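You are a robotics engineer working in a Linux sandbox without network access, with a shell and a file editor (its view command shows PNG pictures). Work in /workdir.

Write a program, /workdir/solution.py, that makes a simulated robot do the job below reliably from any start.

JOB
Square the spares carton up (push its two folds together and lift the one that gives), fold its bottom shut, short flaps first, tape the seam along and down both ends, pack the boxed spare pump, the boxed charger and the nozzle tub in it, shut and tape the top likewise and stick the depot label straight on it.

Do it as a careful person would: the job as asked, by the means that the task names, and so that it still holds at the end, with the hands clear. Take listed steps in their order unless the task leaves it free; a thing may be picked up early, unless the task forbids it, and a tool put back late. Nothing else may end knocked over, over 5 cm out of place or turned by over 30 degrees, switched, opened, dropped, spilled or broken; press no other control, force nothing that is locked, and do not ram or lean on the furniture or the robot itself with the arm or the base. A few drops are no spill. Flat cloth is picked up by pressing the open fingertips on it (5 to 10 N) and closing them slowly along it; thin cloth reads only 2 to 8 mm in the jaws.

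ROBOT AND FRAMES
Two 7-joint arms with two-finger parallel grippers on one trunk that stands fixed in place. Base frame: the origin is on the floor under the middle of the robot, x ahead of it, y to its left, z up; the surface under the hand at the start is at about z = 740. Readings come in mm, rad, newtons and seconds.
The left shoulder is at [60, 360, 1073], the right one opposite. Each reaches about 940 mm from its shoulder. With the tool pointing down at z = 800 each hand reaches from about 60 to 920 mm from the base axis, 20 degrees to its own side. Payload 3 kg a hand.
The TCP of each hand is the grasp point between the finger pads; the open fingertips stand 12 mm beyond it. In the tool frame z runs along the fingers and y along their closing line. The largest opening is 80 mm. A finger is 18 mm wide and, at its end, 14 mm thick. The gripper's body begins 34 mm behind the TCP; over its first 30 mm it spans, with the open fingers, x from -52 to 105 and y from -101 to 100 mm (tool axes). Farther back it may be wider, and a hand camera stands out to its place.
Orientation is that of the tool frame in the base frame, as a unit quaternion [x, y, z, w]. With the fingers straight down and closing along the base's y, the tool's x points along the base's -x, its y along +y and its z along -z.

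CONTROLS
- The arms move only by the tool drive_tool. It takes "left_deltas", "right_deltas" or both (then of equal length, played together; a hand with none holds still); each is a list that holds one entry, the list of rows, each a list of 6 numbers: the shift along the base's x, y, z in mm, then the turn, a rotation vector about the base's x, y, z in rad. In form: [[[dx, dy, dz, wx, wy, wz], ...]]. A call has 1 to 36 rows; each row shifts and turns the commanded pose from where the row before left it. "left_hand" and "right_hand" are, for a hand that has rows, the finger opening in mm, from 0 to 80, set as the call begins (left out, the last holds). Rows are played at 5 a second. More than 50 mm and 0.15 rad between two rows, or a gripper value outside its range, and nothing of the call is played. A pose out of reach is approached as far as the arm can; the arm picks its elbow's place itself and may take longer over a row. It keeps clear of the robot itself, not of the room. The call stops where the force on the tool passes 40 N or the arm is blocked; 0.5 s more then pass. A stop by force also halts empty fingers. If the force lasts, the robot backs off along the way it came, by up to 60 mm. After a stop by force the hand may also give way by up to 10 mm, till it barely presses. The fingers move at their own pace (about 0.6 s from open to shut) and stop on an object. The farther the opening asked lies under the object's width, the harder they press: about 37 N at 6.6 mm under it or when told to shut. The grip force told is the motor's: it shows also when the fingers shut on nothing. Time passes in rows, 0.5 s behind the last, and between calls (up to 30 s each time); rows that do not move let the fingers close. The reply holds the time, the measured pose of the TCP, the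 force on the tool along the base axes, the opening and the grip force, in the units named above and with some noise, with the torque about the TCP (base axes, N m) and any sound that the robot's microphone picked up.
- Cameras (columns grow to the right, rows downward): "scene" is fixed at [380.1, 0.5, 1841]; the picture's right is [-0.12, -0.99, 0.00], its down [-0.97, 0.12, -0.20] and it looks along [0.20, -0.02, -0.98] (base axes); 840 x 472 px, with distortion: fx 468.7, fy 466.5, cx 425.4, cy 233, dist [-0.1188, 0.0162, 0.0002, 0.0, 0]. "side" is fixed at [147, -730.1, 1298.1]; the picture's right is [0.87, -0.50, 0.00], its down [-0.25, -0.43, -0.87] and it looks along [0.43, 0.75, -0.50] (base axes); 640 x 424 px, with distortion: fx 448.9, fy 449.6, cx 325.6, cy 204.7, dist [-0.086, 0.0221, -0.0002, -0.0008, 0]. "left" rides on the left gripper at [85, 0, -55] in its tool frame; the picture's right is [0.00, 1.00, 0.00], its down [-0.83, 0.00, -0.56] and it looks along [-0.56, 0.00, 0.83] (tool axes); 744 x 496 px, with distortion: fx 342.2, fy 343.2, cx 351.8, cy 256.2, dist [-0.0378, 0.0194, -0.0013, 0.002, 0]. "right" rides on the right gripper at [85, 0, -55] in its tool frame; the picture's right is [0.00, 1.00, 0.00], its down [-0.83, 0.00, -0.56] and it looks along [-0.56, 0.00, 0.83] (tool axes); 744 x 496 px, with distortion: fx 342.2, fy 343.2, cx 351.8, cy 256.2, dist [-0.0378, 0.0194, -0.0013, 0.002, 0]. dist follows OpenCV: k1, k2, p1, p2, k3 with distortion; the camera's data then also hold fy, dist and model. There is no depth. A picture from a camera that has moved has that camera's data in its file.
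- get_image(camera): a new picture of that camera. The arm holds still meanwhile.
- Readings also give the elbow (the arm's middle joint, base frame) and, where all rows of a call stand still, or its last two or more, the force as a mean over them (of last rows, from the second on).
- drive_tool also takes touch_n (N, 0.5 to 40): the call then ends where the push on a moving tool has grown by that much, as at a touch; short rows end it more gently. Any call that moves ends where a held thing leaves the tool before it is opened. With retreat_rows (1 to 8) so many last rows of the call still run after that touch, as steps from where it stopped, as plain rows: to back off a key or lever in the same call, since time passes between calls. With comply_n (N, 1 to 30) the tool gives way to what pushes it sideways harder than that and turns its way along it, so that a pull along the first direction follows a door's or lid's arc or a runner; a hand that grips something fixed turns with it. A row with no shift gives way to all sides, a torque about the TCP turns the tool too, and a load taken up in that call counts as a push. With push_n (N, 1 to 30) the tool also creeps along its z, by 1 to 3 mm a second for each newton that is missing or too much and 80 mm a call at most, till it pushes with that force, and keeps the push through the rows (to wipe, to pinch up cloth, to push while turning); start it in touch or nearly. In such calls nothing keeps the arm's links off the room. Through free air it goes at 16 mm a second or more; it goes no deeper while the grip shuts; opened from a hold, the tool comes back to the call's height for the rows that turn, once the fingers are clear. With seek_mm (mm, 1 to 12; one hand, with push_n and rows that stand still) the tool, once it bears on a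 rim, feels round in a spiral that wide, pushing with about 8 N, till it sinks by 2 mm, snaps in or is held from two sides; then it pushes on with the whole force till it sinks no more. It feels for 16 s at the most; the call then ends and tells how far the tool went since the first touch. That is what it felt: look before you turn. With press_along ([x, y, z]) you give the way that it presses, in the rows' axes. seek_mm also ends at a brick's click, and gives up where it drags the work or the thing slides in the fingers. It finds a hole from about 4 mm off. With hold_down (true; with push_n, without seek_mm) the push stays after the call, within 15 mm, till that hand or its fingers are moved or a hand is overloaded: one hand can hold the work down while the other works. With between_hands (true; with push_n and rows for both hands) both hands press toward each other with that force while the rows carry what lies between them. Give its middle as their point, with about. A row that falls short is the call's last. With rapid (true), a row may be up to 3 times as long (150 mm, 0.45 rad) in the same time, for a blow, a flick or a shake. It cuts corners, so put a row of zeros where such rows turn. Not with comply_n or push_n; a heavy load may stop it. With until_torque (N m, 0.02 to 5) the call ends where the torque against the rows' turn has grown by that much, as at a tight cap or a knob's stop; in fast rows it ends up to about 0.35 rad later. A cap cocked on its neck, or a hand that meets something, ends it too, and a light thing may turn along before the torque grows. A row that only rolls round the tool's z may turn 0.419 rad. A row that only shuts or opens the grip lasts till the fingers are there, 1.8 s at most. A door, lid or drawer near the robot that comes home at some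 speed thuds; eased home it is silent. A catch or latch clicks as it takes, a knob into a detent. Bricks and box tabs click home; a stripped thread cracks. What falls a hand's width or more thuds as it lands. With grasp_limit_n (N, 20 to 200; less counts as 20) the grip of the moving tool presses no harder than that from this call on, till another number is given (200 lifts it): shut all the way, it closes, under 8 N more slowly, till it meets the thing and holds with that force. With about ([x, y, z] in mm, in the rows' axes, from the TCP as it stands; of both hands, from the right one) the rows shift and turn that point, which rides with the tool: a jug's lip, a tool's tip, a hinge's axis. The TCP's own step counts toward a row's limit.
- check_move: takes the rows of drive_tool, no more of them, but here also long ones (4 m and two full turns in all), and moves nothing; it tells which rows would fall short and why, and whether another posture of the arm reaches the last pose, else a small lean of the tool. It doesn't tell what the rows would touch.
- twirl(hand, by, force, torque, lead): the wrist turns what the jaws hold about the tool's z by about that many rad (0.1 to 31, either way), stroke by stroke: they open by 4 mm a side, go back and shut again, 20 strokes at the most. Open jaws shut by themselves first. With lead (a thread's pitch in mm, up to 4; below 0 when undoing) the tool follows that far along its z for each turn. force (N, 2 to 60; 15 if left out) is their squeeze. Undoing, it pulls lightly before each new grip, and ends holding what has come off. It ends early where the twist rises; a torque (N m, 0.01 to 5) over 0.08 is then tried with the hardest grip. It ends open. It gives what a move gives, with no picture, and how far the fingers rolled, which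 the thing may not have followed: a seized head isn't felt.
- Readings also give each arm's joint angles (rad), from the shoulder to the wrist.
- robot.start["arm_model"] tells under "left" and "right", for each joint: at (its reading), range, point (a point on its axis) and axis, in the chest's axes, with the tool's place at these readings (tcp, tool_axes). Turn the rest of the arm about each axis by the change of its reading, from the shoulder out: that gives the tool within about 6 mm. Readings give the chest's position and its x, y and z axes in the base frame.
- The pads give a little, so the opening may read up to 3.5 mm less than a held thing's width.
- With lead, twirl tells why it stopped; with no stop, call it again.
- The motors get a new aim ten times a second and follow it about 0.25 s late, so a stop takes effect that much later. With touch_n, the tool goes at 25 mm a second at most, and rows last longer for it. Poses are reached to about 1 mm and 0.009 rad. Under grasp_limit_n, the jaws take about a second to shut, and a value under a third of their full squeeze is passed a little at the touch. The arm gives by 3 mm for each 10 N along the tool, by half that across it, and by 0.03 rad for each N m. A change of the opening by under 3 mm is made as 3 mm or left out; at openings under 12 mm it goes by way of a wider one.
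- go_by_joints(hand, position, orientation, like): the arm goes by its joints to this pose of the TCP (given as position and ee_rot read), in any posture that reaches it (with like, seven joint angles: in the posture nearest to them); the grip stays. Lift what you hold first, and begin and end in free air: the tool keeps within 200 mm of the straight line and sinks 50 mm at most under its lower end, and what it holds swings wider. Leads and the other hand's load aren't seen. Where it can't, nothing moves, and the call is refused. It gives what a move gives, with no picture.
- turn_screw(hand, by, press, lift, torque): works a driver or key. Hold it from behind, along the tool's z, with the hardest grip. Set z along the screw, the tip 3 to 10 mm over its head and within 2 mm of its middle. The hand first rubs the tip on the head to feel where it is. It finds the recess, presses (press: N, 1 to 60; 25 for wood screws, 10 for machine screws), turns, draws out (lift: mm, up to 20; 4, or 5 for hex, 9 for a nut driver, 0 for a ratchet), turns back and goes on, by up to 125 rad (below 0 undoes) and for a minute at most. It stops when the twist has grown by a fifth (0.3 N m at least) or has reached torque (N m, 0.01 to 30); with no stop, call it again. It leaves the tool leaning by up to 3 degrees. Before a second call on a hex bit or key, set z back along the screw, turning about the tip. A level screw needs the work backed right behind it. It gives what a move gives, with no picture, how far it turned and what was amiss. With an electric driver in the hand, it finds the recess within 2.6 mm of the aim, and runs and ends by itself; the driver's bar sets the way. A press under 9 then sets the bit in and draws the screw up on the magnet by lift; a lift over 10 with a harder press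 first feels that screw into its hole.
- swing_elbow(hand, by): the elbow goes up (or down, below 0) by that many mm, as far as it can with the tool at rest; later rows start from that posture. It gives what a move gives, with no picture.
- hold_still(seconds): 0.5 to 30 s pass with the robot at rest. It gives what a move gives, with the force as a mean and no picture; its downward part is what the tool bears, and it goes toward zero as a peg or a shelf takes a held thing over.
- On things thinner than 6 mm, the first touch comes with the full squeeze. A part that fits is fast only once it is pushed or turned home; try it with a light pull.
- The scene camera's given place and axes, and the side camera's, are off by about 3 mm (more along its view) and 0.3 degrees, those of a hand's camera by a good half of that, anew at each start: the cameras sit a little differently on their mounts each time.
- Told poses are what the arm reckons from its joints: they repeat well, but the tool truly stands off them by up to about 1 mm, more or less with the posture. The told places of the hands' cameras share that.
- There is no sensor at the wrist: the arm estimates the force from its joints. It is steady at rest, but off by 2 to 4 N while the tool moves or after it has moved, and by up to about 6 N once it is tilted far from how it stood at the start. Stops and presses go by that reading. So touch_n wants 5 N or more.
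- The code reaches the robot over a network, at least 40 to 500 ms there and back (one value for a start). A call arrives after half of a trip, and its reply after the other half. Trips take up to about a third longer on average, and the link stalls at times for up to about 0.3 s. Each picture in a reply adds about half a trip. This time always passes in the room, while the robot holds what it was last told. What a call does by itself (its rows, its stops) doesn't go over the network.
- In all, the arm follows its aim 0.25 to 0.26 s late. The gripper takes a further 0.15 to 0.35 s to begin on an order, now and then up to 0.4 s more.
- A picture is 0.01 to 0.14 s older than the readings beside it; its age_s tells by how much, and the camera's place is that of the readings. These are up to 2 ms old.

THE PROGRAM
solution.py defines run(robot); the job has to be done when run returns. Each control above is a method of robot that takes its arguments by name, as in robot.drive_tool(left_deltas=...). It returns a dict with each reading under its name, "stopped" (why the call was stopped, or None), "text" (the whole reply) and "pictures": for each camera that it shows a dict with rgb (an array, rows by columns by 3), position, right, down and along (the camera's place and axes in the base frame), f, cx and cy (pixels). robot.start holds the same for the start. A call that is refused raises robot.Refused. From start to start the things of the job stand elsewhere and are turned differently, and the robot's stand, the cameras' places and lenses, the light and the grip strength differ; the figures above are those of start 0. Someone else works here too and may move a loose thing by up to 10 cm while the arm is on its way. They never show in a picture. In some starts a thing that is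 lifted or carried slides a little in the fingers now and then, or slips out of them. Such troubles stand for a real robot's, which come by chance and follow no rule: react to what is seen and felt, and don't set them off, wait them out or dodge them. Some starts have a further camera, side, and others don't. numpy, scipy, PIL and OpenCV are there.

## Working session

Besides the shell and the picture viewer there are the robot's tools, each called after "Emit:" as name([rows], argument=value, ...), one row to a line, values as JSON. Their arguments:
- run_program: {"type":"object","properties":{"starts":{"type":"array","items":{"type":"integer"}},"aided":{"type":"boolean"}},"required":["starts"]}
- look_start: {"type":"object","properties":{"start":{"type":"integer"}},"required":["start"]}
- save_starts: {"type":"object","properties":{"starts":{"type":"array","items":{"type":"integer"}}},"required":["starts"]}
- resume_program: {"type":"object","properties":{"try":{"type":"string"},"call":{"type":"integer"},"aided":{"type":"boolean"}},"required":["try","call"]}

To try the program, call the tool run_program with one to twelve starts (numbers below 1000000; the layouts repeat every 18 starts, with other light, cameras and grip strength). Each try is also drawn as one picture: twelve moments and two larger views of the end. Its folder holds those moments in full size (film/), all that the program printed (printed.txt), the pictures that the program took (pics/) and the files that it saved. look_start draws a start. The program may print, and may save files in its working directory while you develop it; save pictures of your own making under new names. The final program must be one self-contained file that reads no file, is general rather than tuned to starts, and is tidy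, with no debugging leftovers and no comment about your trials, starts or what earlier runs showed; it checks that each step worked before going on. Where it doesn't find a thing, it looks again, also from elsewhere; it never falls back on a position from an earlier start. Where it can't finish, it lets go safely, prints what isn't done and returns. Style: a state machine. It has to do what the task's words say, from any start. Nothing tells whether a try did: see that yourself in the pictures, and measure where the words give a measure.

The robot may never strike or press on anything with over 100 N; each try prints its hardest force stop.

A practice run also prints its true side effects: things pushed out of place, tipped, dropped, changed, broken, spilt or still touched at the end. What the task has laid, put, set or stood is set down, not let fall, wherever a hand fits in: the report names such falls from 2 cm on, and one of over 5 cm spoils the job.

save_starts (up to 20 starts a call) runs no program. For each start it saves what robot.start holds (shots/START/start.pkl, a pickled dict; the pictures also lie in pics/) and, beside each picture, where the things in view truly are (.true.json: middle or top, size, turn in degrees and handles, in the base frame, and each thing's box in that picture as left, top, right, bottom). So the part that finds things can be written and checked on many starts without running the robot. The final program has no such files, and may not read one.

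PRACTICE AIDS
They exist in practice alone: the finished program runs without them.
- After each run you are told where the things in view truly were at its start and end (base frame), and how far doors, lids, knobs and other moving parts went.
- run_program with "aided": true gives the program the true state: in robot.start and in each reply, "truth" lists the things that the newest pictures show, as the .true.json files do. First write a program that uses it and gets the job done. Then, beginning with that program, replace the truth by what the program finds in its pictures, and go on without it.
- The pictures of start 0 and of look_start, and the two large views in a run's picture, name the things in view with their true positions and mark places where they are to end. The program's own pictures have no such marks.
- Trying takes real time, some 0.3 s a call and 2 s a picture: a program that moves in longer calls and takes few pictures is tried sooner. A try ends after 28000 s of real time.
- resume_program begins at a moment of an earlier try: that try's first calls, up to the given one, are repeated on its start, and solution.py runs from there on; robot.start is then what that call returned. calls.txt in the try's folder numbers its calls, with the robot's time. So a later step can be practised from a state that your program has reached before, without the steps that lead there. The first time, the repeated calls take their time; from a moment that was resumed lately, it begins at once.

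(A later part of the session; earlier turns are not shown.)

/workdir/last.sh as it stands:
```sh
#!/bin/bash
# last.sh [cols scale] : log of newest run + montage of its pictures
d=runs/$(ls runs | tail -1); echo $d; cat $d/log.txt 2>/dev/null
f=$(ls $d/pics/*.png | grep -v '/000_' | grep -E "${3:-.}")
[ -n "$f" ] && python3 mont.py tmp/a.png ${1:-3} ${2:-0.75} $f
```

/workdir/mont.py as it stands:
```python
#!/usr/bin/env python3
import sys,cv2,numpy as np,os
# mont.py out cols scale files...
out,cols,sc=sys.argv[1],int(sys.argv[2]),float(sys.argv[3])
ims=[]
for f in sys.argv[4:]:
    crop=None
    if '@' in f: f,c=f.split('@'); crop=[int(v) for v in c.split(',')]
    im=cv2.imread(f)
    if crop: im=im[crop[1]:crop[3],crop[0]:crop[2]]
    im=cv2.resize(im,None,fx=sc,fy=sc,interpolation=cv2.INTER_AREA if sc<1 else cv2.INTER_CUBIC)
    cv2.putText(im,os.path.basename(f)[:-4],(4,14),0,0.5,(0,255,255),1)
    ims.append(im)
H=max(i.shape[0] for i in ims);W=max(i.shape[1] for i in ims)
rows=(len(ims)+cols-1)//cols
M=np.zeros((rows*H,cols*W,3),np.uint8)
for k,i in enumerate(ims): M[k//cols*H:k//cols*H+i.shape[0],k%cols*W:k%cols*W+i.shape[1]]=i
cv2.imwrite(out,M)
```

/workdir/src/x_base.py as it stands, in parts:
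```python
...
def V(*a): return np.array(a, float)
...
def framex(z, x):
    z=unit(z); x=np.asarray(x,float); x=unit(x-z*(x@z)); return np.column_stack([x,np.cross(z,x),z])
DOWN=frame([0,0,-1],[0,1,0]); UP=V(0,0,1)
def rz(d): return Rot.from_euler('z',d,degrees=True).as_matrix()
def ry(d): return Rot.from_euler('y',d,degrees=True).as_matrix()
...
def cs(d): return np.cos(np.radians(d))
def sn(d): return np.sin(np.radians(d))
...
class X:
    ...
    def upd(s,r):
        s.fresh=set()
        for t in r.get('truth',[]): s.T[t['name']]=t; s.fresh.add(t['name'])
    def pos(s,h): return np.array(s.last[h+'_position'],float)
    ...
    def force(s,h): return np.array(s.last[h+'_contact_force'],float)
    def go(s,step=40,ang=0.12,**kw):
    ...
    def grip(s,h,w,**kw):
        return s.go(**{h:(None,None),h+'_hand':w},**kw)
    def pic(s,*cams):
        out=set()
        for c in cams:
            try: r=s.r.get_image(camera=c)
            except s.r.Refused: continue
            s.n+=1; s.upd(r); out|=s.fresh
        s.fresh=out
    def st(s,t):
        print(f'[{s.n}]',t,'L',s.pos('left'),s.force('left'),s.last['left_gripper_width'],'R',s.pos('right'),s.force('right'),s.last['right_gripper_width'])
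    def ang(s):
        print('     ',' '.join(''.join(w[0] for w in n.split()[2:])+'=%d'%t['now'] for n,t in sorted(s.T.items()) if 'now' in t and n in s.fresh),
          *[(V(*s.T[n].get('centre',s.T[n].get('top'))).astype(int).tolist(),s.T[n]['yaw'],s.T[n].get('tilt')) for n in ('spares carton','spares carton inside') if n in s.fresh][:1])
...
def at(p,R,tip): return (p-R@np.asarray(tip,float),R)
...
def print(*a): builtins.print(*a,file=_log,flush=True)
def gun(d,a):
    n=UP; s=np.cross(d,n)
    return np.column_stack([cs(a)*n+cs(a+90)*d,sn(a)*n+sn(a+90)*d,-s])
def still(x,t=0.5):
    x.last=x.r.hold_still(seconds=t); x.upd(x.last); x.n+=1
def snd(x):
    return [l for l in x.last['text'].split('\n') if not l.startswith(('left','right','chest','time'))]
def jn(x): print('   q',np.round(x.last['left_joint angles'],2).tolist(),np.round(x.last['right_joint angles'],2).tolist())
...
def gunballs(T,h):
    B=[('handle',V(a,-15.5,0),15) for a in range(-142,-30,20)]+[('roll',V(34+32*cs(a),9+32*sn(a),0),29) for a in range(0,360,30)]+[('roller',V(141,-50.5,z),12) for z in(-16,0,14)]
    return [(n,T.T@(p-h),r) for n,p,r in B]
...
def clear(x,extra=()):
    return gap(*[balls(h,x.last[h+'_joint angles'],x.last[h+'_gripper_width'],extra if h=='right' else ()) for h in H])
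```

```bash
cd /workdir && ./last.sh 2 0.9
```

```text
runs/022_start16
  OFF 2 left 63.6 0.44 [0.824, 0.641, 0.187, 1.201, -0.494, 1.29, 1.417]
  OFF 2 right 129.7 0.01 [-0.077, 0.314, -0.105, 2.265, 0.103, 0.267, -0.063]
[2] at L [ 544.8 -208.7 1065. ] [-1.  -1.1 -1.2] 80.0 R [ 644.5 -472.2  895.7] [-2.6  0.7 -1.7] 49.7
  OFF 5 left 126.9 0.42 [0.833, 0.641, 0.18, 1.213, -0.51, 1.279, 1.436]
  OFF 5 right 62.5 0.0 [-0.937, 0.401, 0.705, 2.227, -0.658, 0.37, 0.483]
[5] held L [ 544.8 -209.  1061.2] [-1.1 -1.1 -0.7] 80.0 R [ 644.7 -472.4  903.5] [-1.5  1.3 -2.5] 0.0
      bbf=45 btf=1 bw=90 fbf=50 lbf=87 lw=90 rbf=87 rtf=0 rw=90 ([449, -195, 876], -90.0, 90)
  OFF 8 right 85.0 0.53 [-0.227, 1.023, 0.332, 0.496, -0.229, 2.4, -0.045]
8 w0 F [-2.  -0.5 -1.9] w 0.0 L [-0.7 -0.3  0. ] e [0. 0. 0.] -14 fore-handle ['stops so far: 1, the hardest at 46 N']
      bbf=45 btf=1 bw=90 fbf=50 ftf=1 lbf=87 lw=90 rbf=87 rtf=0 rw=90 ([449, -195, 876], -90.0, 90)
   q [0.83, 0.64, 0.18, 1.21, -0.51, 1.28, 1.44] [-0.23, 1.02, 0.33, 0.5, -0.23, 2.4, -0.04]
  OFF 9 right 11.4 0.0 [-0.103, 0.852, 0.382, 0.539, -0.042, 2.505, 0.239]
9 w1 F [-2.1 -0.1  0.3] w 0.0 L [-0.9 -0.4 -0.1] e [0. 0. 0.] -4 fore-elbow ['stops so far: 1, the hardest at 46 N']
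      bbf=45 btf=1 bw=90 fbf=50 ftf=1 lbf=87 lw=90 rbf=87 rtf=0 rw=90 ([449, -195, 876], -90.0, 90)
   q [0.83, 0.64, 0.18, 1.21, -0.51, 1.28, 1.44] [-0.1, 0.85, 0.38, 0.54, -0.04, 2.5, 0.24]
```

View /workdir/tmp/a.png

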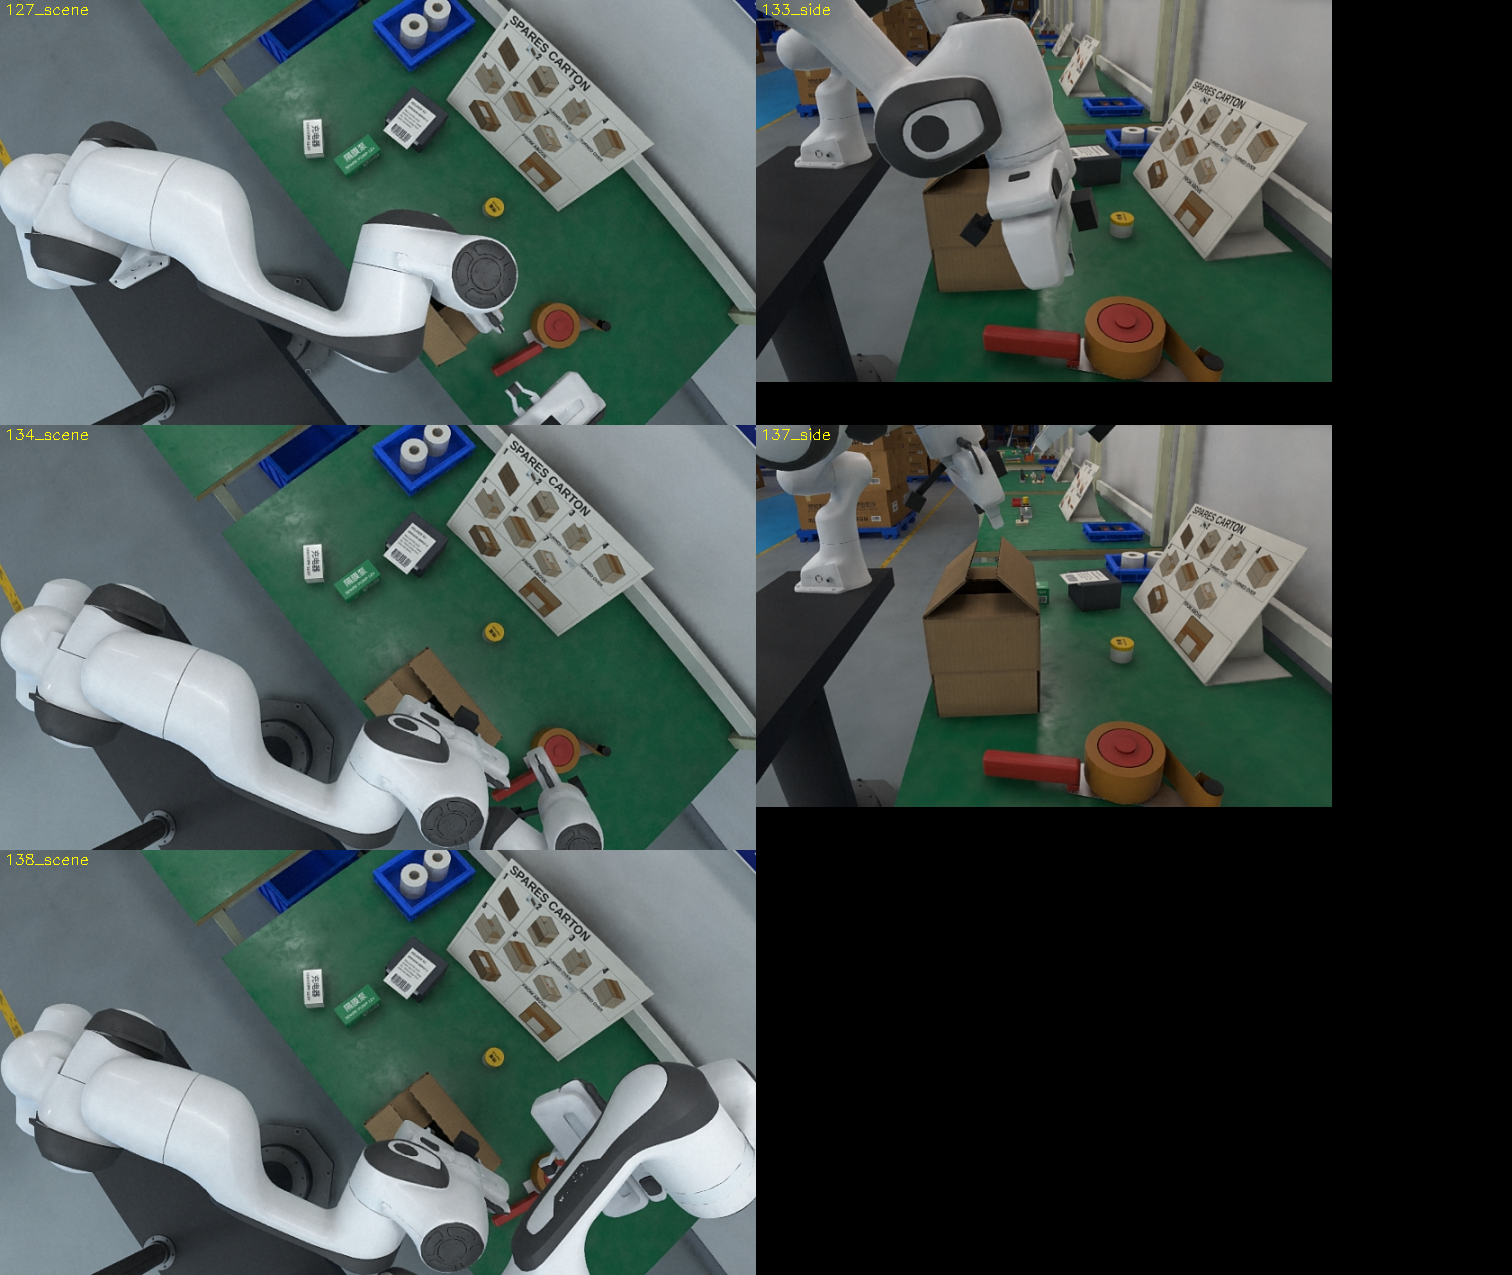

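```bash
cd /workdir && sed -i "s/'chest','time'))\]/'chest','time','stops'))]/" src/x_base.py && cat >> src/x_base.py <<'EOF'
def joints(x,h,pose,like):
    x.last=x.r.go_by_joints(hand=h,position=[float(a) for a in pose[0]],orientation=[float(a) for a in Rot.from_matrix(pose[1]).as_quat()],like=like); x.n+=1; x.upd(x.last); x.cmd[h]=pose
EOF
cat > src/x_tape.py <<'EOF'
def run(robot):
    x=X(robot)
    u=V(0,-1,0); v=V(1,0,0); C=V(536,-195,929)
    def P(a,b,z): return C+u*a+v*b+UP*z
    G=rz(-12); O=V(691,-466,769)
    T=ry(-17)@DOWN; h=V(-44,-15.5,-3); ro=V(141,-50.5,0); ex=gunballs(T,h)
    p=O+G@h
    S={'left':-1,'right':1}; g=17
    def end(h,a,b,z,e=-9): return at(P(S[h]*a,b,z),framex(-S[h]*u*cs(g)-UP*sn(g),UP),(e,0,12))
    def W(t,z,a):
        G=gun(-u,a); return (P(t,0,z)+G@(h-ro),G@T)
    def rep(t):
        print(x.n,t,'F',x.force('right'),'w',x.last['right_gripper_width'],'L',x.force('left'),'e',x.pos('right')-x.cmd['right'][0],clear(x,ex),snd(x)); x.ang()
EOF
cat src/x_base.py src/x_tape.py - > solution.py <<'EOF'
    x.go(left=end('left',102,0,110),right=(p+UP*200,G@T),right_hand=50,ang=0.08)
    x.go(right=[(p+UP*80,G@T),(p,G@T)],left=[end('left',102,0,70),end('left',102,0,60)],step=30,ang=0.08); x.st('at')
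    x.grip('right',0); x.grip('right',0)
    x.go(left=end('left',102,0,-6),right=(p+UP*250,None),step=15); x.st('held'); x.pic('side','scene'); x.ang()
    joints(x,'right',W(260,-20,160),[0.0,0,0,2.6,-2.1,0.8,-1.0]); rep('w0'); jn(x); print(x.T['red tape gun'])
    x.go(right=W(160,-60,145),ang=0.06); rep('w1'); jn(x); x.pic('side','scene'); print(x.T['red tape gun'])
    for t in (140,135,130,125):
        x.go(right=W(t,-60,145),step=3); rep(t)
    for z in (-45,-30,-10):
        x.go(right=W(127,z,145),step=5); rep(z)
    x.pic('side')
    x.go(right=[W(123.5+6*cs(a),6*sn(a),145) for a in (0,30,60,90)],step=3); rep('edge')
    x.go(right=W(80,7,160),step=6); rep(80); x.pic('side')
    x.go(right=W(0,7,170),step=10); rep(0); jn(x); x.pic('side','scene','left')
EOF
```

```text
(no output)
```

Emit:
resume_program(try="021_start16", call=96, aided=true)

```text
start 16: the program ran to its end; ended at 394 s after 26 calls; force stops 0; side effects: sc carton back bottom is still touched; sc carton front bottom is still touched; sc gun is still touched; picture: runs/023_start16/film.png
truly, at the start (base frame, mm): spares carton middle [610.0, -107.0, 742.0], turned -84.0 degrees; boxed spare pump middle [620.0, 175.0, 763.0], turned -1.0 degrees; spares carton inside top [566.0, -111.0, 828.0], turned -84.0 degrees; boxed charger middle [563.0, 286.0, 759.0], turned -125.0 degrees; nozzle tub middle [803.0, -146.0, 759.0], turned 87.0 degrees; depot label middle [767.0, 147.0, 815.0], turned -79.0 degrees; spares carton front bottom flap middle [517.0, -116.0, 742.0], turned to 0.0 degrees (shut 90.0, open 0.0); spares carton left bottom flap middle [517.0, -81.0, 749.0], turned to 0.0 degrees (shut 90.0, open 0.0); spares carton back bottom flap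 middle [533.0, -285.0, 752.0], turned to 0.0 degrees (shut 90.0, open 0.0); spares carton left wall middle [606.0, -72.0, 749.0], turned to 2.0 degrees (shut 90.0, open 0.0); spares carton back wall middle [627.0, -276.0, 752.0], turned to 178.0 degrees (shut 90.0, open 0.0); spares carton right bottom flap middle [541.0, -319.0, 745.0], turned to -0.0 degrees (shut 90.0, open 0.0); spares carton right wall middle [630.0, -311.0, 745.0], turned to 2.0 degrees (shut 90.0, open 0.0); label feeder middle [793.0, 152.0, 777.0], turned -79.0 degrees; spares carton left top flap middle [696.0, -63.0, 749.0], turned to 0.0 degrees (shut 90.0, open 0.0); spares carton front top flap middle [703.0, -97.0, 742.0], turned to 0.0 degrees (shut 90.0, open 0.0)
truly, at the end (base frame, mm): spares carton middle [444.0, -190.0, 876.0], turned -91.0 degrees; boxed spare pump middle [620.0, 175.0, 763.0], turned -1.0 degrees; spares carton inside top [531.0, -192.0, 921.0], turned -91.0 degrees; nozzle tub middle [803.0, -146.0, 759.0], turned 87.0 degrees; depot label middle [767.0, 147.0, 815.0], turned -79.0 degrees; spares carton left bottom flap middle [533.0, -113.0, 923.0], turned to 90.0 degrees (shut 90.0, open 0.0); spares carton left wall middle [534.0, -70.0, 876.0], turned to 90.1 degrees (shut 90.0, open 0.0); red tape gun middle [552.0, -228.0, 1091.0], turned -84.0 degrees; spares carton back bottom flap middle [575.0, -192.0, 927.0], turned to 90.3 degrees (shut 90.0, open 0.0); spares carton front bottom flap middle [488.0, -191.0, 927.0], turned to 90.3 degrees (shut 90.0, open 0.0); spares carton back wall middle [618.0, -193.0, 876.0], turned to 89.9 degrees (shut 90.0, open 0.0); spares carton left top flap middle [534.0, -71.0, 787.0], turned to 1.3 degrees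 (shut 90.0, open 0.0); spares carton right bottom flap middle [529.0, -270.0, 923.0], turned to 90.0 degrees (shut 90.0, open 0.0); spares carton back top flap middle [618.0, -193.0, 783.0], turned to 0.3 degrees (shut 90.0, open 0.0); spares carton front top flap middle [446.0, -190.0, 783.0], turned to 2.1 degrees (shut 90.0, open 0.0); spares carton right wall middle [529.0, -314.0, 876.0], turned to 90.1 degrees (shut 90.0, open 0.0)
truly, parts that move: spares carton front bottom flap turns from 90 (shut) to 0 (open) degrees: 0 at the start, 0 to 90.3 on the way, 90.3 at the end; spares carton left bottom flap turns from 90 (shut) to 0 (open) degrees: 0 at the start, 0 to 90 on the way, 90 at the end; spares carton back bottom flap turns from 90 (shut) to 0 (open) degrees: 0 at the start, 0 to 90.3 on the way, 90.3 at the end; spares carton left wall turns from 90 (shut) to 0 (open) degrees: 2 at the start, 2 to 90.1 on the way, 90.1 at the end; spares carton back wall turns from 90 (shut) to 0 (open) degrees: 178 at the start, 89.9 to 178 on the way, 89.9 at the end; spares carton right bottom flap turns from 90 (shut) to 0 (open) degrees: -0 at the start, -0 to 90 on the way, 90 at the end; spares carton right wall turns from 90 (shut) to 0 (open) degrees: 2 at the start, 2 to 90.1 on the way, 90.1 at the end; spares carton left top flap turns from 90 (shut) to 0 (open) degrees: 0 at the start, 0 to 1.3 on the way, 1.3 at the end
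```

```bash
cd /workdir && ./last.sh 3 0.75
```

```text
runs/023_start16
  STOP 2 stopped in row 7 (right hand): the arm was blocked; the commanded pose is now the measured one
[2] at L [ 536.6  -83.7 1003.8] [ 1.2  0.2 -0.7] 80.0 R [ 645.1 -473.   778.1] [-2.6  0.2 -2.4] 49.7
[5] held L [537.  -84.9 940.7] [ 1.2  0.2 14.9] 80.0 R [ 644.3 -471.2 1015.9] [-0.6  0.8 -5.4] 22.0
      bbf=90 btf=1 bw=90 fbf=90 ftf=0 lbf=89 ltf=1 lw=90 rbf=89 ([447, -190, 876], -91.0, 90)
8 w0 F [-3.1 -0.5 -7.1] w 22.0 L [ 0.6 -0.2 15.8] e [ 0.   0.1 -0.3] 260 cam-slab []
      bbf=90 btf=1 bw=90 fbf=90 ftf=0 lbf=89 ltf=1 lw=90 rbf=89 ([447, -190, 876], -91.0, 90)
   q [0.02, 0.51, 0.59, 2.06, 1.72, 0.8, 0.59] [0.65, -0.6, -0.86, 2.63, -2.85, 0.4, -1.06]
{'name': 'red tape gun', 'centre': [554.0, -456.0, 1060.0], 'size': [307.0, 125.0, 58.0], 'yaw': -72.0, 'tilt': 96, 'foot_top_z': [892.0, 1228.0], 'handles': [[543.0, -408.0, 1141.0]]}
9 w1 F [-5.9  0.9 -7. ] w 22.0 L [ 0.7 -0.5 15.9] e [-0.3 -1.   0.5] 107 finger-slab []
      bbf=90 btf=1 bw=90 fbf=90 lbf=89 ltf=1 lw=90 rbf=89 rw=90 ([447, -190, 876], -91.0, 90)
   q [0.02, 0.51, 0.59, 2.06, 1.72, 0.8, 0.59] [0.73, -0.35, -0.48, 2.73, -2.46, 0.79, -1.21]
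{'name': 'red tape gun', 'centre': [554.0, -318.0, 1016.0], 'size': [307.0, 125.0, 58.0], 'yaw': -79.0, 'tilt': 95, 'foot_top_z': [853.0, 1180.0], 'handles': [[543.0, -251.0, 1082.0]]}
12 140 F [-2.2 -6.3 -3.5] w 22.5 L [ 0.6 -0.3 16.9] e [ 0.5 -3.4  1.7] 90 finger-slab []
      bbf=90 btf=1 bw=90 fbf=90 lbf=89 ltf=1 lw=90 rbf=89 rw=90 ([447, -188, 878], -91.0, 90)
13 135 F [-2.5 -7.3 -3.5] w 23.1 L [ 0.5 -0.3 16.9] e [ 0.8 -3.4  0.7] 86 finger-slab []
      bbf=90 btf=1 bw=90 fbf=90 lbf=89 ltf=1 lw=90 rbf=89 rw=90 ([447, -188, 879], -91.0, 90)
14 130 F [-2.  -7.8 -2.8] w 23.7 L [ 0.6 -0.1 17.4] e [ 1.5 -3.6  1.3] 83 finger-slab []
      bbf=90 btf=1 bw=90 fbf=90 lbf=89 ltf=1 lw=90 rbf=89 rw=90 ([446, -187, 879], -91.0, 90)
15 125 F [-2.2 -8.2 -2.3] w 24.3 L [ 0.5  0.1 17.5] e [ 1.4 -3.1  1.8] 78 finger-slab []
      bbf=90 btf=0 bw=89 fbf=90 lbf=89 ltf=1 lw=90 rbf=89 rw=90 ([445, -186, 880], -91.0, 90)
16 -45 F [-1.  -4.3 -6.9] w 23.4 L [ 0.6 -0.3 16.4] e [ 0.6 -1.4  1.1] 90 finger-slab []
      bbf=90 btf=0 bw=89 fbf=90 lbf=89 ltf=1 lw=90 rbf=89 rw=90 ([444, -189, 877], -91.0, 90)
17 -30 F [-1.5 -2.5 -7.7] w 22.5 L [ 0.7 -0.3 16.4] e [ 0.2 -2.1  0.8] 92 cam-slab []
      bbf=90 btf=0 bw=89 fbf=90 lbf=89 ltf=1 lw=90 rbf=89 rw=90 ([444, -190, 876], -91.0, 90)
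18 -10 F [-2.3 -2.4 -7.4] w 22.0 L [ 0.7 -0.3 16. ] e [ 0.  -1.   0.6] 92 cam-slab []
      bbf=90 btf=0 bw=89 fbf=90 ftf=2 lbf=89 ltf=1 lw=90 rbf=89 ([444, -190, 877], -91.0, 90)
20 edge F [-4.  -0.8 -4.9] w 22.0 L [ 0.8 -0.3 16.2] e [-0.2 -0.   0.2] 90 cam-slab []
      bbf=90 btf=0 bw=89 fbf=90 ftf=2 lbf=89 ltf=1 lw=90 rbf=89 ([444, -190, 876], -91.0, 90)
21 80 F [-3.5 -0.1 -2.1] w 23.8 L [ 0.8 -0.4 15.2] e [-0.3  0.1  3. ] 101 cam-slab []
      bbf=90 btf=0 bw=89 fbf=90 ftf=2 lbf=90 ltf=1 lw=90 rbf=90 ([444, -190, 876], -91.0, 90)
23 0 F [-3.4 -1.8  9.6] w 24.3 L [ 0.9 -0.2 15.6] e [ 0.7 -0.2  5.8] 78 cam-slab []
      bbf=90 btf=0 bw=89 fbf=90 ftf=2 lbf=90 ltf=1 lw=90 rbf=90 ([444, -190, 876], -91.0, 90)
   q [0.02, 0.51, 0.59, 2.06, 1.72, 0.8, 0.59] [0.86, -0.46, -0.46, 2.61, -2.15, 0.65, -1.15]
```

View /workdir/tmp/a.png

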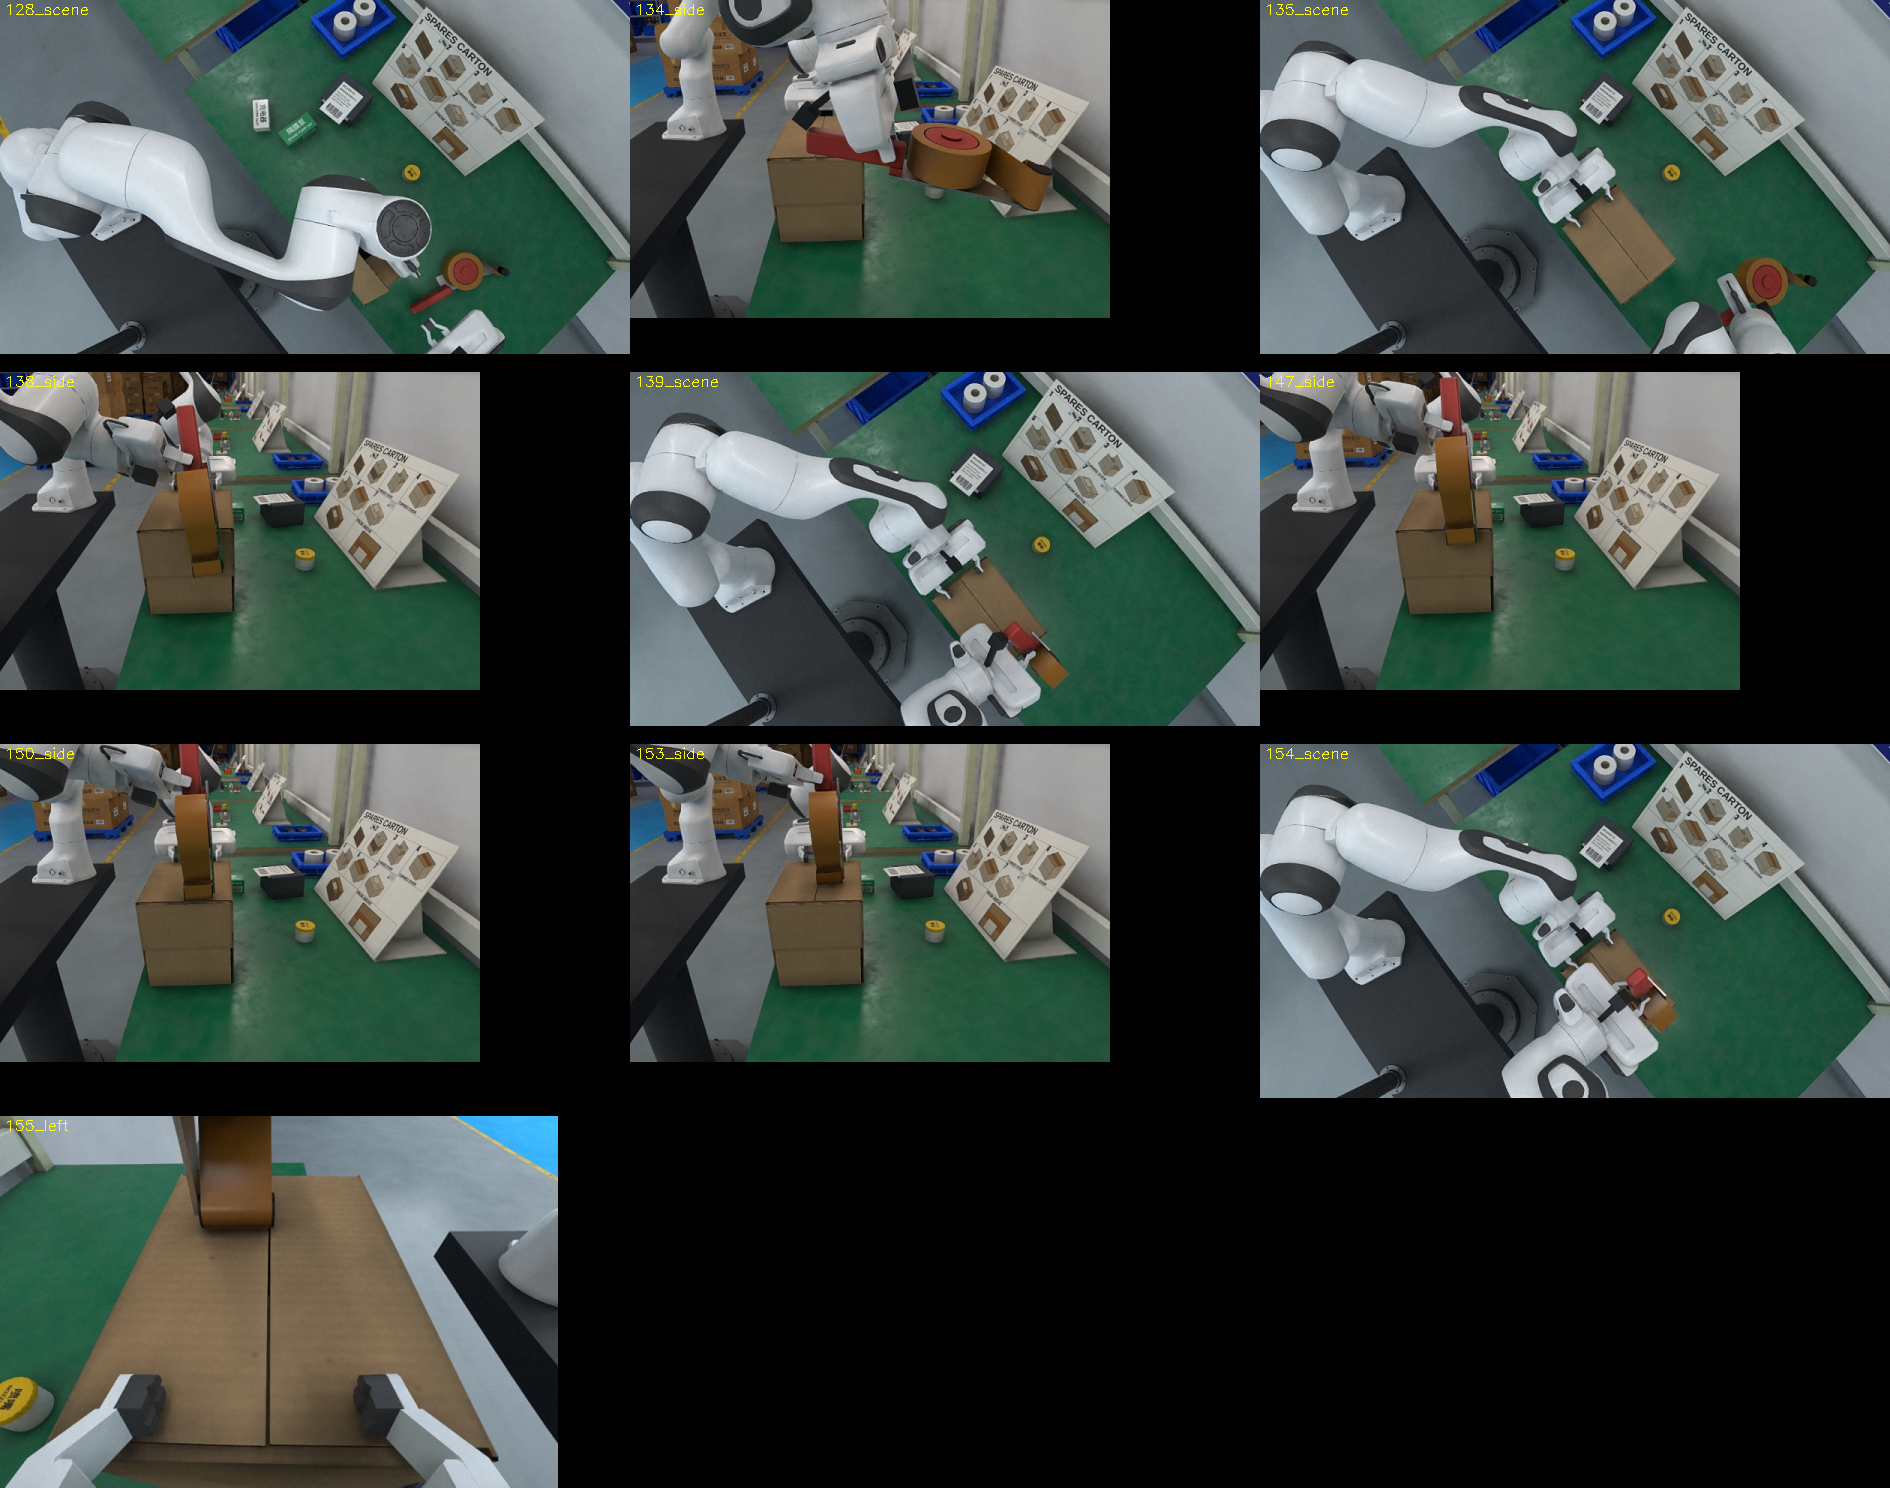

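```bash
cd /workdir && sed -i 's/C=V(536,-195,929)/C=V(535,-191,929)/' src/x_tape.py; cat src/x_base.py src/x_tape.py - > solution.py <<'EOF'
    x.go(left=end('left',100,0,110),right=(p+UP*200,G@T),right_hand=50,ang=0.08); jn(x)
    x.go(left=[end('left',100,0,70),end('left',100,0,60)],step=30,ang=0.08)
    x.go(right=(p+UP*60,G@T),step=30); jn(x)
    x.go(right=(p,G@T),step=15); x.st('at'); jn(x)
    x.go(right=(p,G@T),step=15); x.st('at')
    x.grip('right',0); x.grip('right',0)
    x.go(left=end('left',100,0,-6),right=(p+UP*250,None),step=15); x.st('held'); x.pic('side','scene'); x.ang()
    joints(x,'right',W(260,-20,160),[0.0,0,0,2.6,-2.1,0.8,-1.0]); rep('w0'); jn(x); print(x.T['red tape gun'])
    x.go(right=W(160,-50,160),ang=0.06); rep('w1'); jn(x); x.pic('side'); print(x.T['red tape gun'])
    for t in (140,135,130,125):
        x.go(right=W(t,-50,160),step=3); rep(t)
    still(x,2); rep('still')
    for z in (-40,-25,-10):
        x.go(right=W(125,z,160),step=5); rep(z)
    x.pic('side')
    x.go(right=[W(121+6*cs(a),6*sn(a),160) for a in (0,30,60,90)],step=3); rep('edge')
    x.go(right=W(80,7,160),step=6); rep(80); x.pic('side')
    x.go(right=W(0,7,170),step=10); rep(0); jn(x); x.pic('side','left')
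EOF
```

```text
(no output)
```

Emit:
resume_program(try="021_start16", call=96, aided=true)

```text
start 16: the program ran to its end; ended at 398 s after 28 calls; force stops 0; side effects: sc carton back bottom is still touched; sc carton front bottom is still touched; sc gun is still touched; picture: runs/024_start16/film.png
truly, at the start (base frame, mm): spares carton middle [610.0, -107.0, 742.0], turned -84.0 degrees; boxed spare pump middle [620.0, 175.0, 763.0], turned -1.0 degrees; spares carton inside top [566.0, -111.0, 828.0], turned -84.0 degrees; boxed charger middle [563.0, 286.0, 759.0], turned -125.0 degrees; nozzle tub middle [803.0, -146.0, 759.0], turned 87.0 degrees; depot label middle [767.0, 147.0, 815.0], turned -79.0 degrees; spares carton front bottom flap middle [517.0, -116.0, 742.0], turned to 0.0 degrees (shut 90.0, open 0.0); spares carton left bottom flap middle [517.0, -81.0, 749.0], turned to 0.0 degrees (shut 90.0, open 0.0); spares carton back bottom flap middle [533.0, -285.0, 752.0], turned to 0.0 degrees (shut 90.0, open 0.0); spares carton left wall middle [606.0, -72.0, 749.0], turned to 2.0 degrees (shut 90.0, open 0.0); spares carton back wall middle [627.0, -276.0, 752.0], turned to 178.0 degrees (shut 90.0, open 0.0); spares carton right bottom flap middle [541.0, -319.0, 745.0], turned to -0.0 degrees (shut 90.0, open 0.0); spares carton right wall middle [630.0, -311.0, 745.0], turned to 2.0 degrees (shut 90.0, open 0.0); label feeder middle [793.0, 152.0, 777.0], turned -79.0 degrees; spares carton left top flap middle [696.0, -63.0, 749.0], turned to 0.0 degrees (shut 90.0, open 0.0); spares carton front top flap middle [703.0, -97.0, 742.0], turned to 0.0 degrees (shut 90.0, open 0.0)
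truly, at the end (base frame, mm): spares carton middle [447.0, -190.0, 876.0], turned -91.0 degrees; boxed spare pump middle [620.0, 175.0, 763.0], turned -1.0 degrees; spares carton inside top [533.0, -192.0, 921.0], turned -91.0 degrees; boxed charger middle [563.0, 286.0, 759.0], turned -125.0 degrees; nozzle tub middle [803.0, -146.0, 759.0], turned 87.0 degrees; depot label middle [767.0, 147.0, 815.0], turned -79.0 degrees; spares carton left bottom flap middle [535.0, -113.0, 923.0], turned to 90.0 degrees (shut 90.0, open 0.0); spares carton left wall middle [536.0, -70.0, 876.0], turned to 89.9 degrees (shut 90.0, open 0.0); red tape gun middle [554.0, -217.0, 1089.0], turned -58.0 degrees; spares carton front bottom flap middle [490.0, -191.0, 927.0], turned to 90.3 degrees (shut 90.0, open 0.0); spares carton back bottom flap middle [577.0, -193.0, 927.0], turned to 90.3 degrees (shut 90.0, open 0.0); spares carton back wall middle [620.0, -193.0, 876.0], turned to 90.1 degrees (shut 90.0, open 0.0); spares carton left top flap middle [536.0, -71.0, 787.0], turned to 1.3 degrees (shut 90.0, open 0.0); spares carton right bottom flap middle [532.0, -270.0, 923.0], turned to 90.0 degrees (shut 90.0, open 0.0); spares carton front top flap middle [447.0, -190.0, 783.0], turned to 1.1 degrees (shut 90.0, open 0.0); spares carton back top flap middle [619.0, -193.0, 783.0], turned to 1.1 degrees (shut 90.0, open 0.0)
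truly, parts that move: spares carton front bottom flap turns from 90 (shut) to 0 (open) degrees: 0 at the start, 0 to 90.3 on the way, 90.3 at the end; spares carton left bottom flap turns from 90 (shut) to 0 (open) degrees: 0 at the start, 0 to 90 on the way, 90 at the end; spares carton back bottom flap turns from 90 (shut) to 0 (open) degrees: 0 at the start, 0 to 90.3 on the way, 90.3 at the end; spares carton left wall turns from 90 (shut) to 0 (open) degrees: 2 at the start, 2 to 90 on the way, 89.9 at the end; spares carton back wall turns from 90 (shut) to 0 (open) degrees: 178 at the start, 90 to 178 on the way, 90.1 at the end; spares carton right bottom flap turns from 90 (shut) to 0 (open) degrees: -0 at the start, -0 to 90 on the way, 90 at the end; spares carton right wall turns from 90 (shut) to 0 (open) degrees: 2 at the start, 2 to 90 on the way, 89.9 at the end; spares carton left top flap turns from 90 (shut) to 0 (open) degrees: 0 at the start, 0 to 1.3 on the way, 1.3 at the end
```

```bash
cd /workdir && ./last.sh 3 0.85 'side|left'
```

```text
runs/024_start16
   q [0.03, 0.24, 0.58, 2.1, 1.66, 0.84, 0.84] [-0.05, 0.17, -0.13, 2.25, 0.05, 0.43, -0.02]
   q [0.01, 0.36, 0.61, 2.1, 1.69, 0.81, 0.73] [-0.1, 0.48, -0.07, 2.24, 0.14, 0.13, -0.09]
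  STOP 4 stopped in row 4 (right hand): the arm was blocked (forearm on something outside); the commanded pose is now the measured one
[4] at L [ 534.3  -83.7 1001.7] [2.1 0.7 1.2] 80.0 R [ 644.6 -472.   778.3] [-1.4  0.9 -0.2] 49.7
   q [0.01, 0.36, 0.61, 2.1, 1.69, 0.81, 0.73] [-0.13, 0.6, -0.04, 2.2, 0.15, 0.04, -0.1]
  STOP 5 stopped in row 1 (right hand): the arm was blocked (forearm on something outside); the commanded pose is now the measured one
[5] at L [ 534.2  -83.5 1001.7] [1.7 0.8 0.9] 80.0 R [ 650.1 -475.   779.1] [-2.9  1.8 -0.9] 49.7
[8] held L [535.  -85.1 940.8] [ 1.6  0.7 15.5] 80.0 R [ 644.7 -471.2 1016. ] [-0.3  0.9 -8.1] 22.0
      bbf=89 btf=1 bw=90 fbf=90 ftf=0 lbf=89 ltf=1 lw=89 rbf=89 ([447, -190, 876], -91.0, 90)
11 w0 F [-3.9  1.  -4.2] w 22.0 L [ 2.6  0.5 14.8] e [-0.1 -0.1 -0. ] 257 cam-slab ['hardest press of base, trunk or arm so far: 43 N']
      bbf=90 btf=1 bw=90 fbf=90 ftf=0 lbf=89 ltf=1 lw=89 rbf=89 ([447, -190, 876], -91.0, 90)
   q [0.03, 0.5, 0.59, 2.07, 1.72, 0.8, 0.59] [0.62, -0.58, -0.81, 2.63, -2.86, 0.39, -1.02]
{'name': 'red tape gun', 'centre': [555.0, -450.0, 1066.0], 'size': [307.0, 125.0, 58.0], 'yaw': -69.0, 'tilt': 97, 'foot_top_z': [898.0, 1234.0], 'handles': [[543.0, -402.0, 1148.0]]}
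12 w1 F [-2.3  0.  -6.9] w 22.0 L [ 2.4  0.1 14.6] e [-0.8 -0.1 -0.5] 156 cam-slab ['hardest press of base, trunk or arm so far: 43 N']
      bbf=90 bw=90 fbf=90 ftf=0 lbf=89 ltf=1 lw=89 rbf=89 rw=89 ([447, -190, 876], -91.0, 90)
   q [0.03, 0.5, 0.59, 2.07, 1.72, 0.8, 0.59] [0.71, -0.48, -0.64, 2.72, -2.61, 0.61, -1.02]
{'name': 'red tape gun', 'centre': [554.0, -349.0, 1036.0], 'size': [307.0, 125.0, 58.0], 'yaw': -69.0, 'tilt': 97, 'foot_top_z': [868.0, 1204.0], 'handles': [[542.0, -302.0, 1117.0]]}
14 140 F [-3.  -1.8 -4.2] w 22.0 L [ 2.5  0.2 14.6] e [-0.4 -0.6  0.2] 137 cam-slab ['hardest press of base, trunk or arm so far: 43 N']
      bbf=90 bw=90 fbf=90 ftf=0 lbf=89 ltf=1 lw=89 rbf=89 rw=89 ([447, -190, 876], -91.0, 90)
15 135 F [-4.5 -5.7 -3. ] w 22.0 L [ 2.4  0.4 14.7] e [ 0.3 -1.3  0.3] 133 cam-slab ['hardest press of base, trunk or arm so far: 43 N']
      bbf=90 bw=90 fbf=90 ftf=0 lbf=89 ltf=1 lw=89 rbf=89 rw=89 ([447, -190, 877], -91.0, 90)
16 130 F [-2.5 -7.3 -3.6] w 22.4 L [ 2.4  0.4 14.9] e [ 0.3 -2.   0.5] 128 cam-slab ['hardest press of base, trunk or arm so far: 43 N']
      bbf=90 bw=90 fbf=90 ftf=0 lbf=89 ltf=1 lw=89 rbf=89 rw=89 ([447, -189, 877], -91.0, 90)
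17 125 F [-2.6 -7.1 -2.9] w 22.9 L [ 2.4  0.5 14.9] e [ 0.6 -2.5  0.3] 124 cam-slab ['hardest press of base, trunk or arm so far: 43 N']
      bbf=90 bw=90 fbf=90 ftf=0 lbf=89 ltf=1 lw=89 rbf=89 rw=89 ([447, -189, 877], -91.0, 90)
18 still F [-2.5 -7.1 -3. ] w 22.9 L [ 2.4  0.5 14.7] e [ 0.6 -2.5  0.3] 124 cam-slab ['hardest press of base, trunk or arm so far: 43 N']
      bbf=90 bw=90 fbf=90 ftf=0 lbf=89 ltf=1 lw=89 rbf=89 rw=89 ([447, -189, 877], -91.0, 90)
19 -40 F [-2.3 -4.1 -6.2] w 22.6 L [ 2.5  0.9 16.7] e [ 0.6 -0.6 -0.1] 124 cam-slab ['hardest press of base, trunk or arm so far: 43 N']
      bbf=90 bw=90 fbf=90 ftf=1 lbf=89 ltf=1 lw=89 rbf=89 rw=89 ([447, -184, 881], -91.0, 90)
20 -25 F [-2.6 -3.8 -6.6] w 22.4 L [ 2.5  0.8 16.1] e [ 0.5 -0.7 -0. ] 126 cam-slab ['hardest press of base, trunk or arm so far: 43 N']
      bbf=90 btf=1 bw=90 fbf=90 ftf=1 lbf=89 ltf=1 lw=89 rbf=89 ([447, -186, 880], -91.0, 90)
21 -10 F [-3.5 -2.4 -6.4] w 22.4 L [ 2.3  0.8 15.8] e [ 0.1 -0.2 -0. ] 129 cam-slab ['hardest press of base, trunk or arm so far: 43 N']
      bbf=90 btf=1 bw=90 fbf=90 ftf=1 lbf=89 ltf=1 lw=89 rbf=89 ([447, -185, 880], -91.0, 90)
23 edge F [-2.4 -1.6 -6.8] w 22.0 L [ 2.1  0.1 14.3] e [-0.9  0.   0.2] 131 cam-slab ['hardest press of base, trunk or arm so far: 43 N']
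      bbf=90 btf=1 bw=90 fbf=90 ftf=1 lbf=89 ltf=1 lw=89 rbf=89 ([447, -190, 876], -91.0, 90)
24 80 F [-5.1  0.1 -3.8] w 22.0 L [ 2.   0.2 14. ] e [ 0.4  1.  -0.6] 95 cam-slab ['hardest press of base, trunk or arm so far: 43 N']
      bbf=90 btf=1 bw=90 fbf=90 ftf=1 lbf=90 ltf=1 lw=89 rbf=90 ([447, -190, 876], -91.0, 90)
26 0 F [-4.   1.1 -2.2] w 22.0 L [ 1.9  0.3 13.1] e [-0.5  1.1 -0.6] 72 cam-slab ['hardest press of base, trunk or arm so far: 43 N']
      bbf=90 btf=1 bw=90 fbf=90 ftf=1 lbf=90 ltf=1 lw=89 rbf=90 ([447, -190, 876], -91.0, 90)
   q [0.03, 0.5, 0.59, 2.07, 1.72, 0.8, 0.59] [0.83, -0.44, -0.42, 2.61, -2.16, 0.64, -1.1]
```

View /workdir/tmp/a.png

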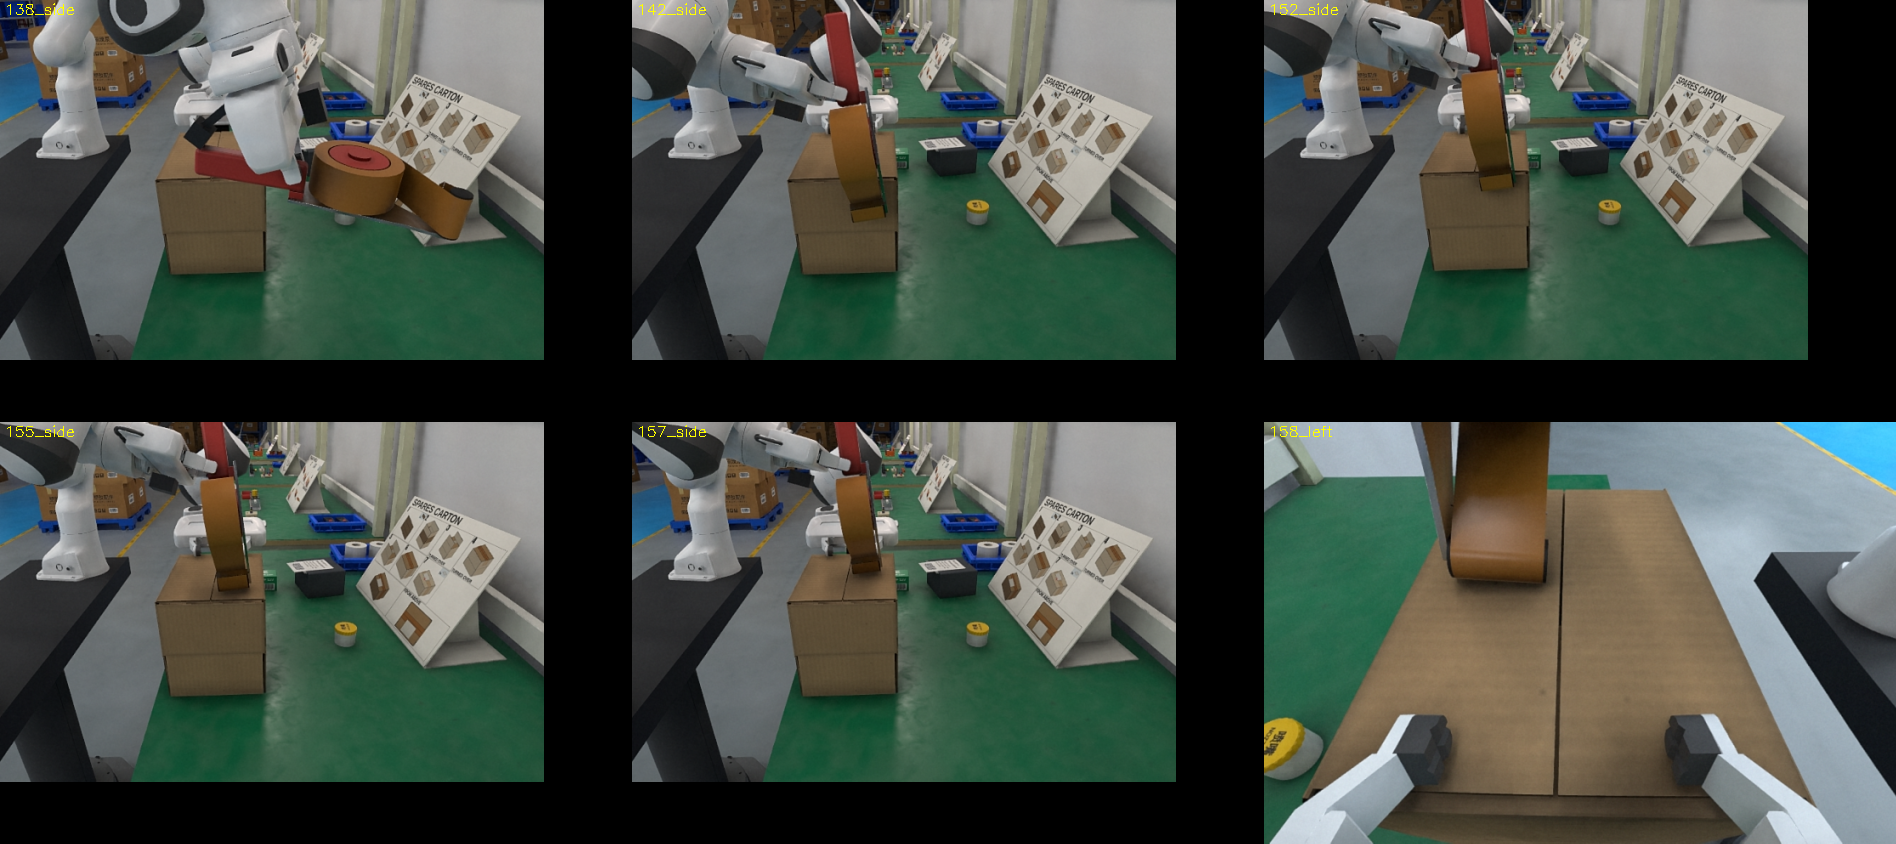

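```bash
cd /workdir && sed -i 's/y=-A\[5\]/y=A[5]/; s/,.stops.))\]/,"stops","hardest"))]/' src/x_base.py;  cat src/x_base.py src/x_tape.py - > solution.py <<'EOF'
    x.go(left=end('left',100,0,110),right=(p+UP*200,G@T),right_hand=50,ang=0.08); jn(x)
    x.go(left=[end('left',100,0,70),end('left',100,0,-6)],step=15,ang=0.08)
    C[1]+=50
    x.go(left=end('left',100,0,-6),step=8); x.pic('side','scene'); x.ang()
    x.go(right=(p+UP*60,G@T),step=30); jn(x)
    x.go(right=(p,G@T),step=15); x.st('at'); jn(x)
    x.grip('right',0); x.grip('right',0)
    x.go(right=(p+UP*250,None),step=15); x.st('held'); x.ang()
    joints(x,'right',W(260,-20,160),[0.0,0,0,2.6,-2.1,0.8,-1.0]); rep('w0'); jn(x); print(x.T['red tape gun'])
    x.go(right=W(160,-50,160),ang=0.06); rep('w1'); jn(x); x.pic('side'); print(x.T['red tape gun'])
    for t in (140,135,130,125):
        x.go(right=W(t,-50,160),step=3); rep(t)
    still(x,2); rep('still')
    for z in (-40,-25,-10):
        x.go(right=W(125,z,160),step=5); rep(z)
    x.pic('side')
    x.go(right=[W(121+6*cs(a),6*sn(a),160) for a in (0,30,60,90)],step=3); rep('edge')
    x.go(right=W(80,7,160),step=6); rep(80); x.pic('side')
    x.go(right=W(0,7,170),step=10); rep(0); jn(x); x.pic('side','left')
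EOF
```

```text
(no output)
```

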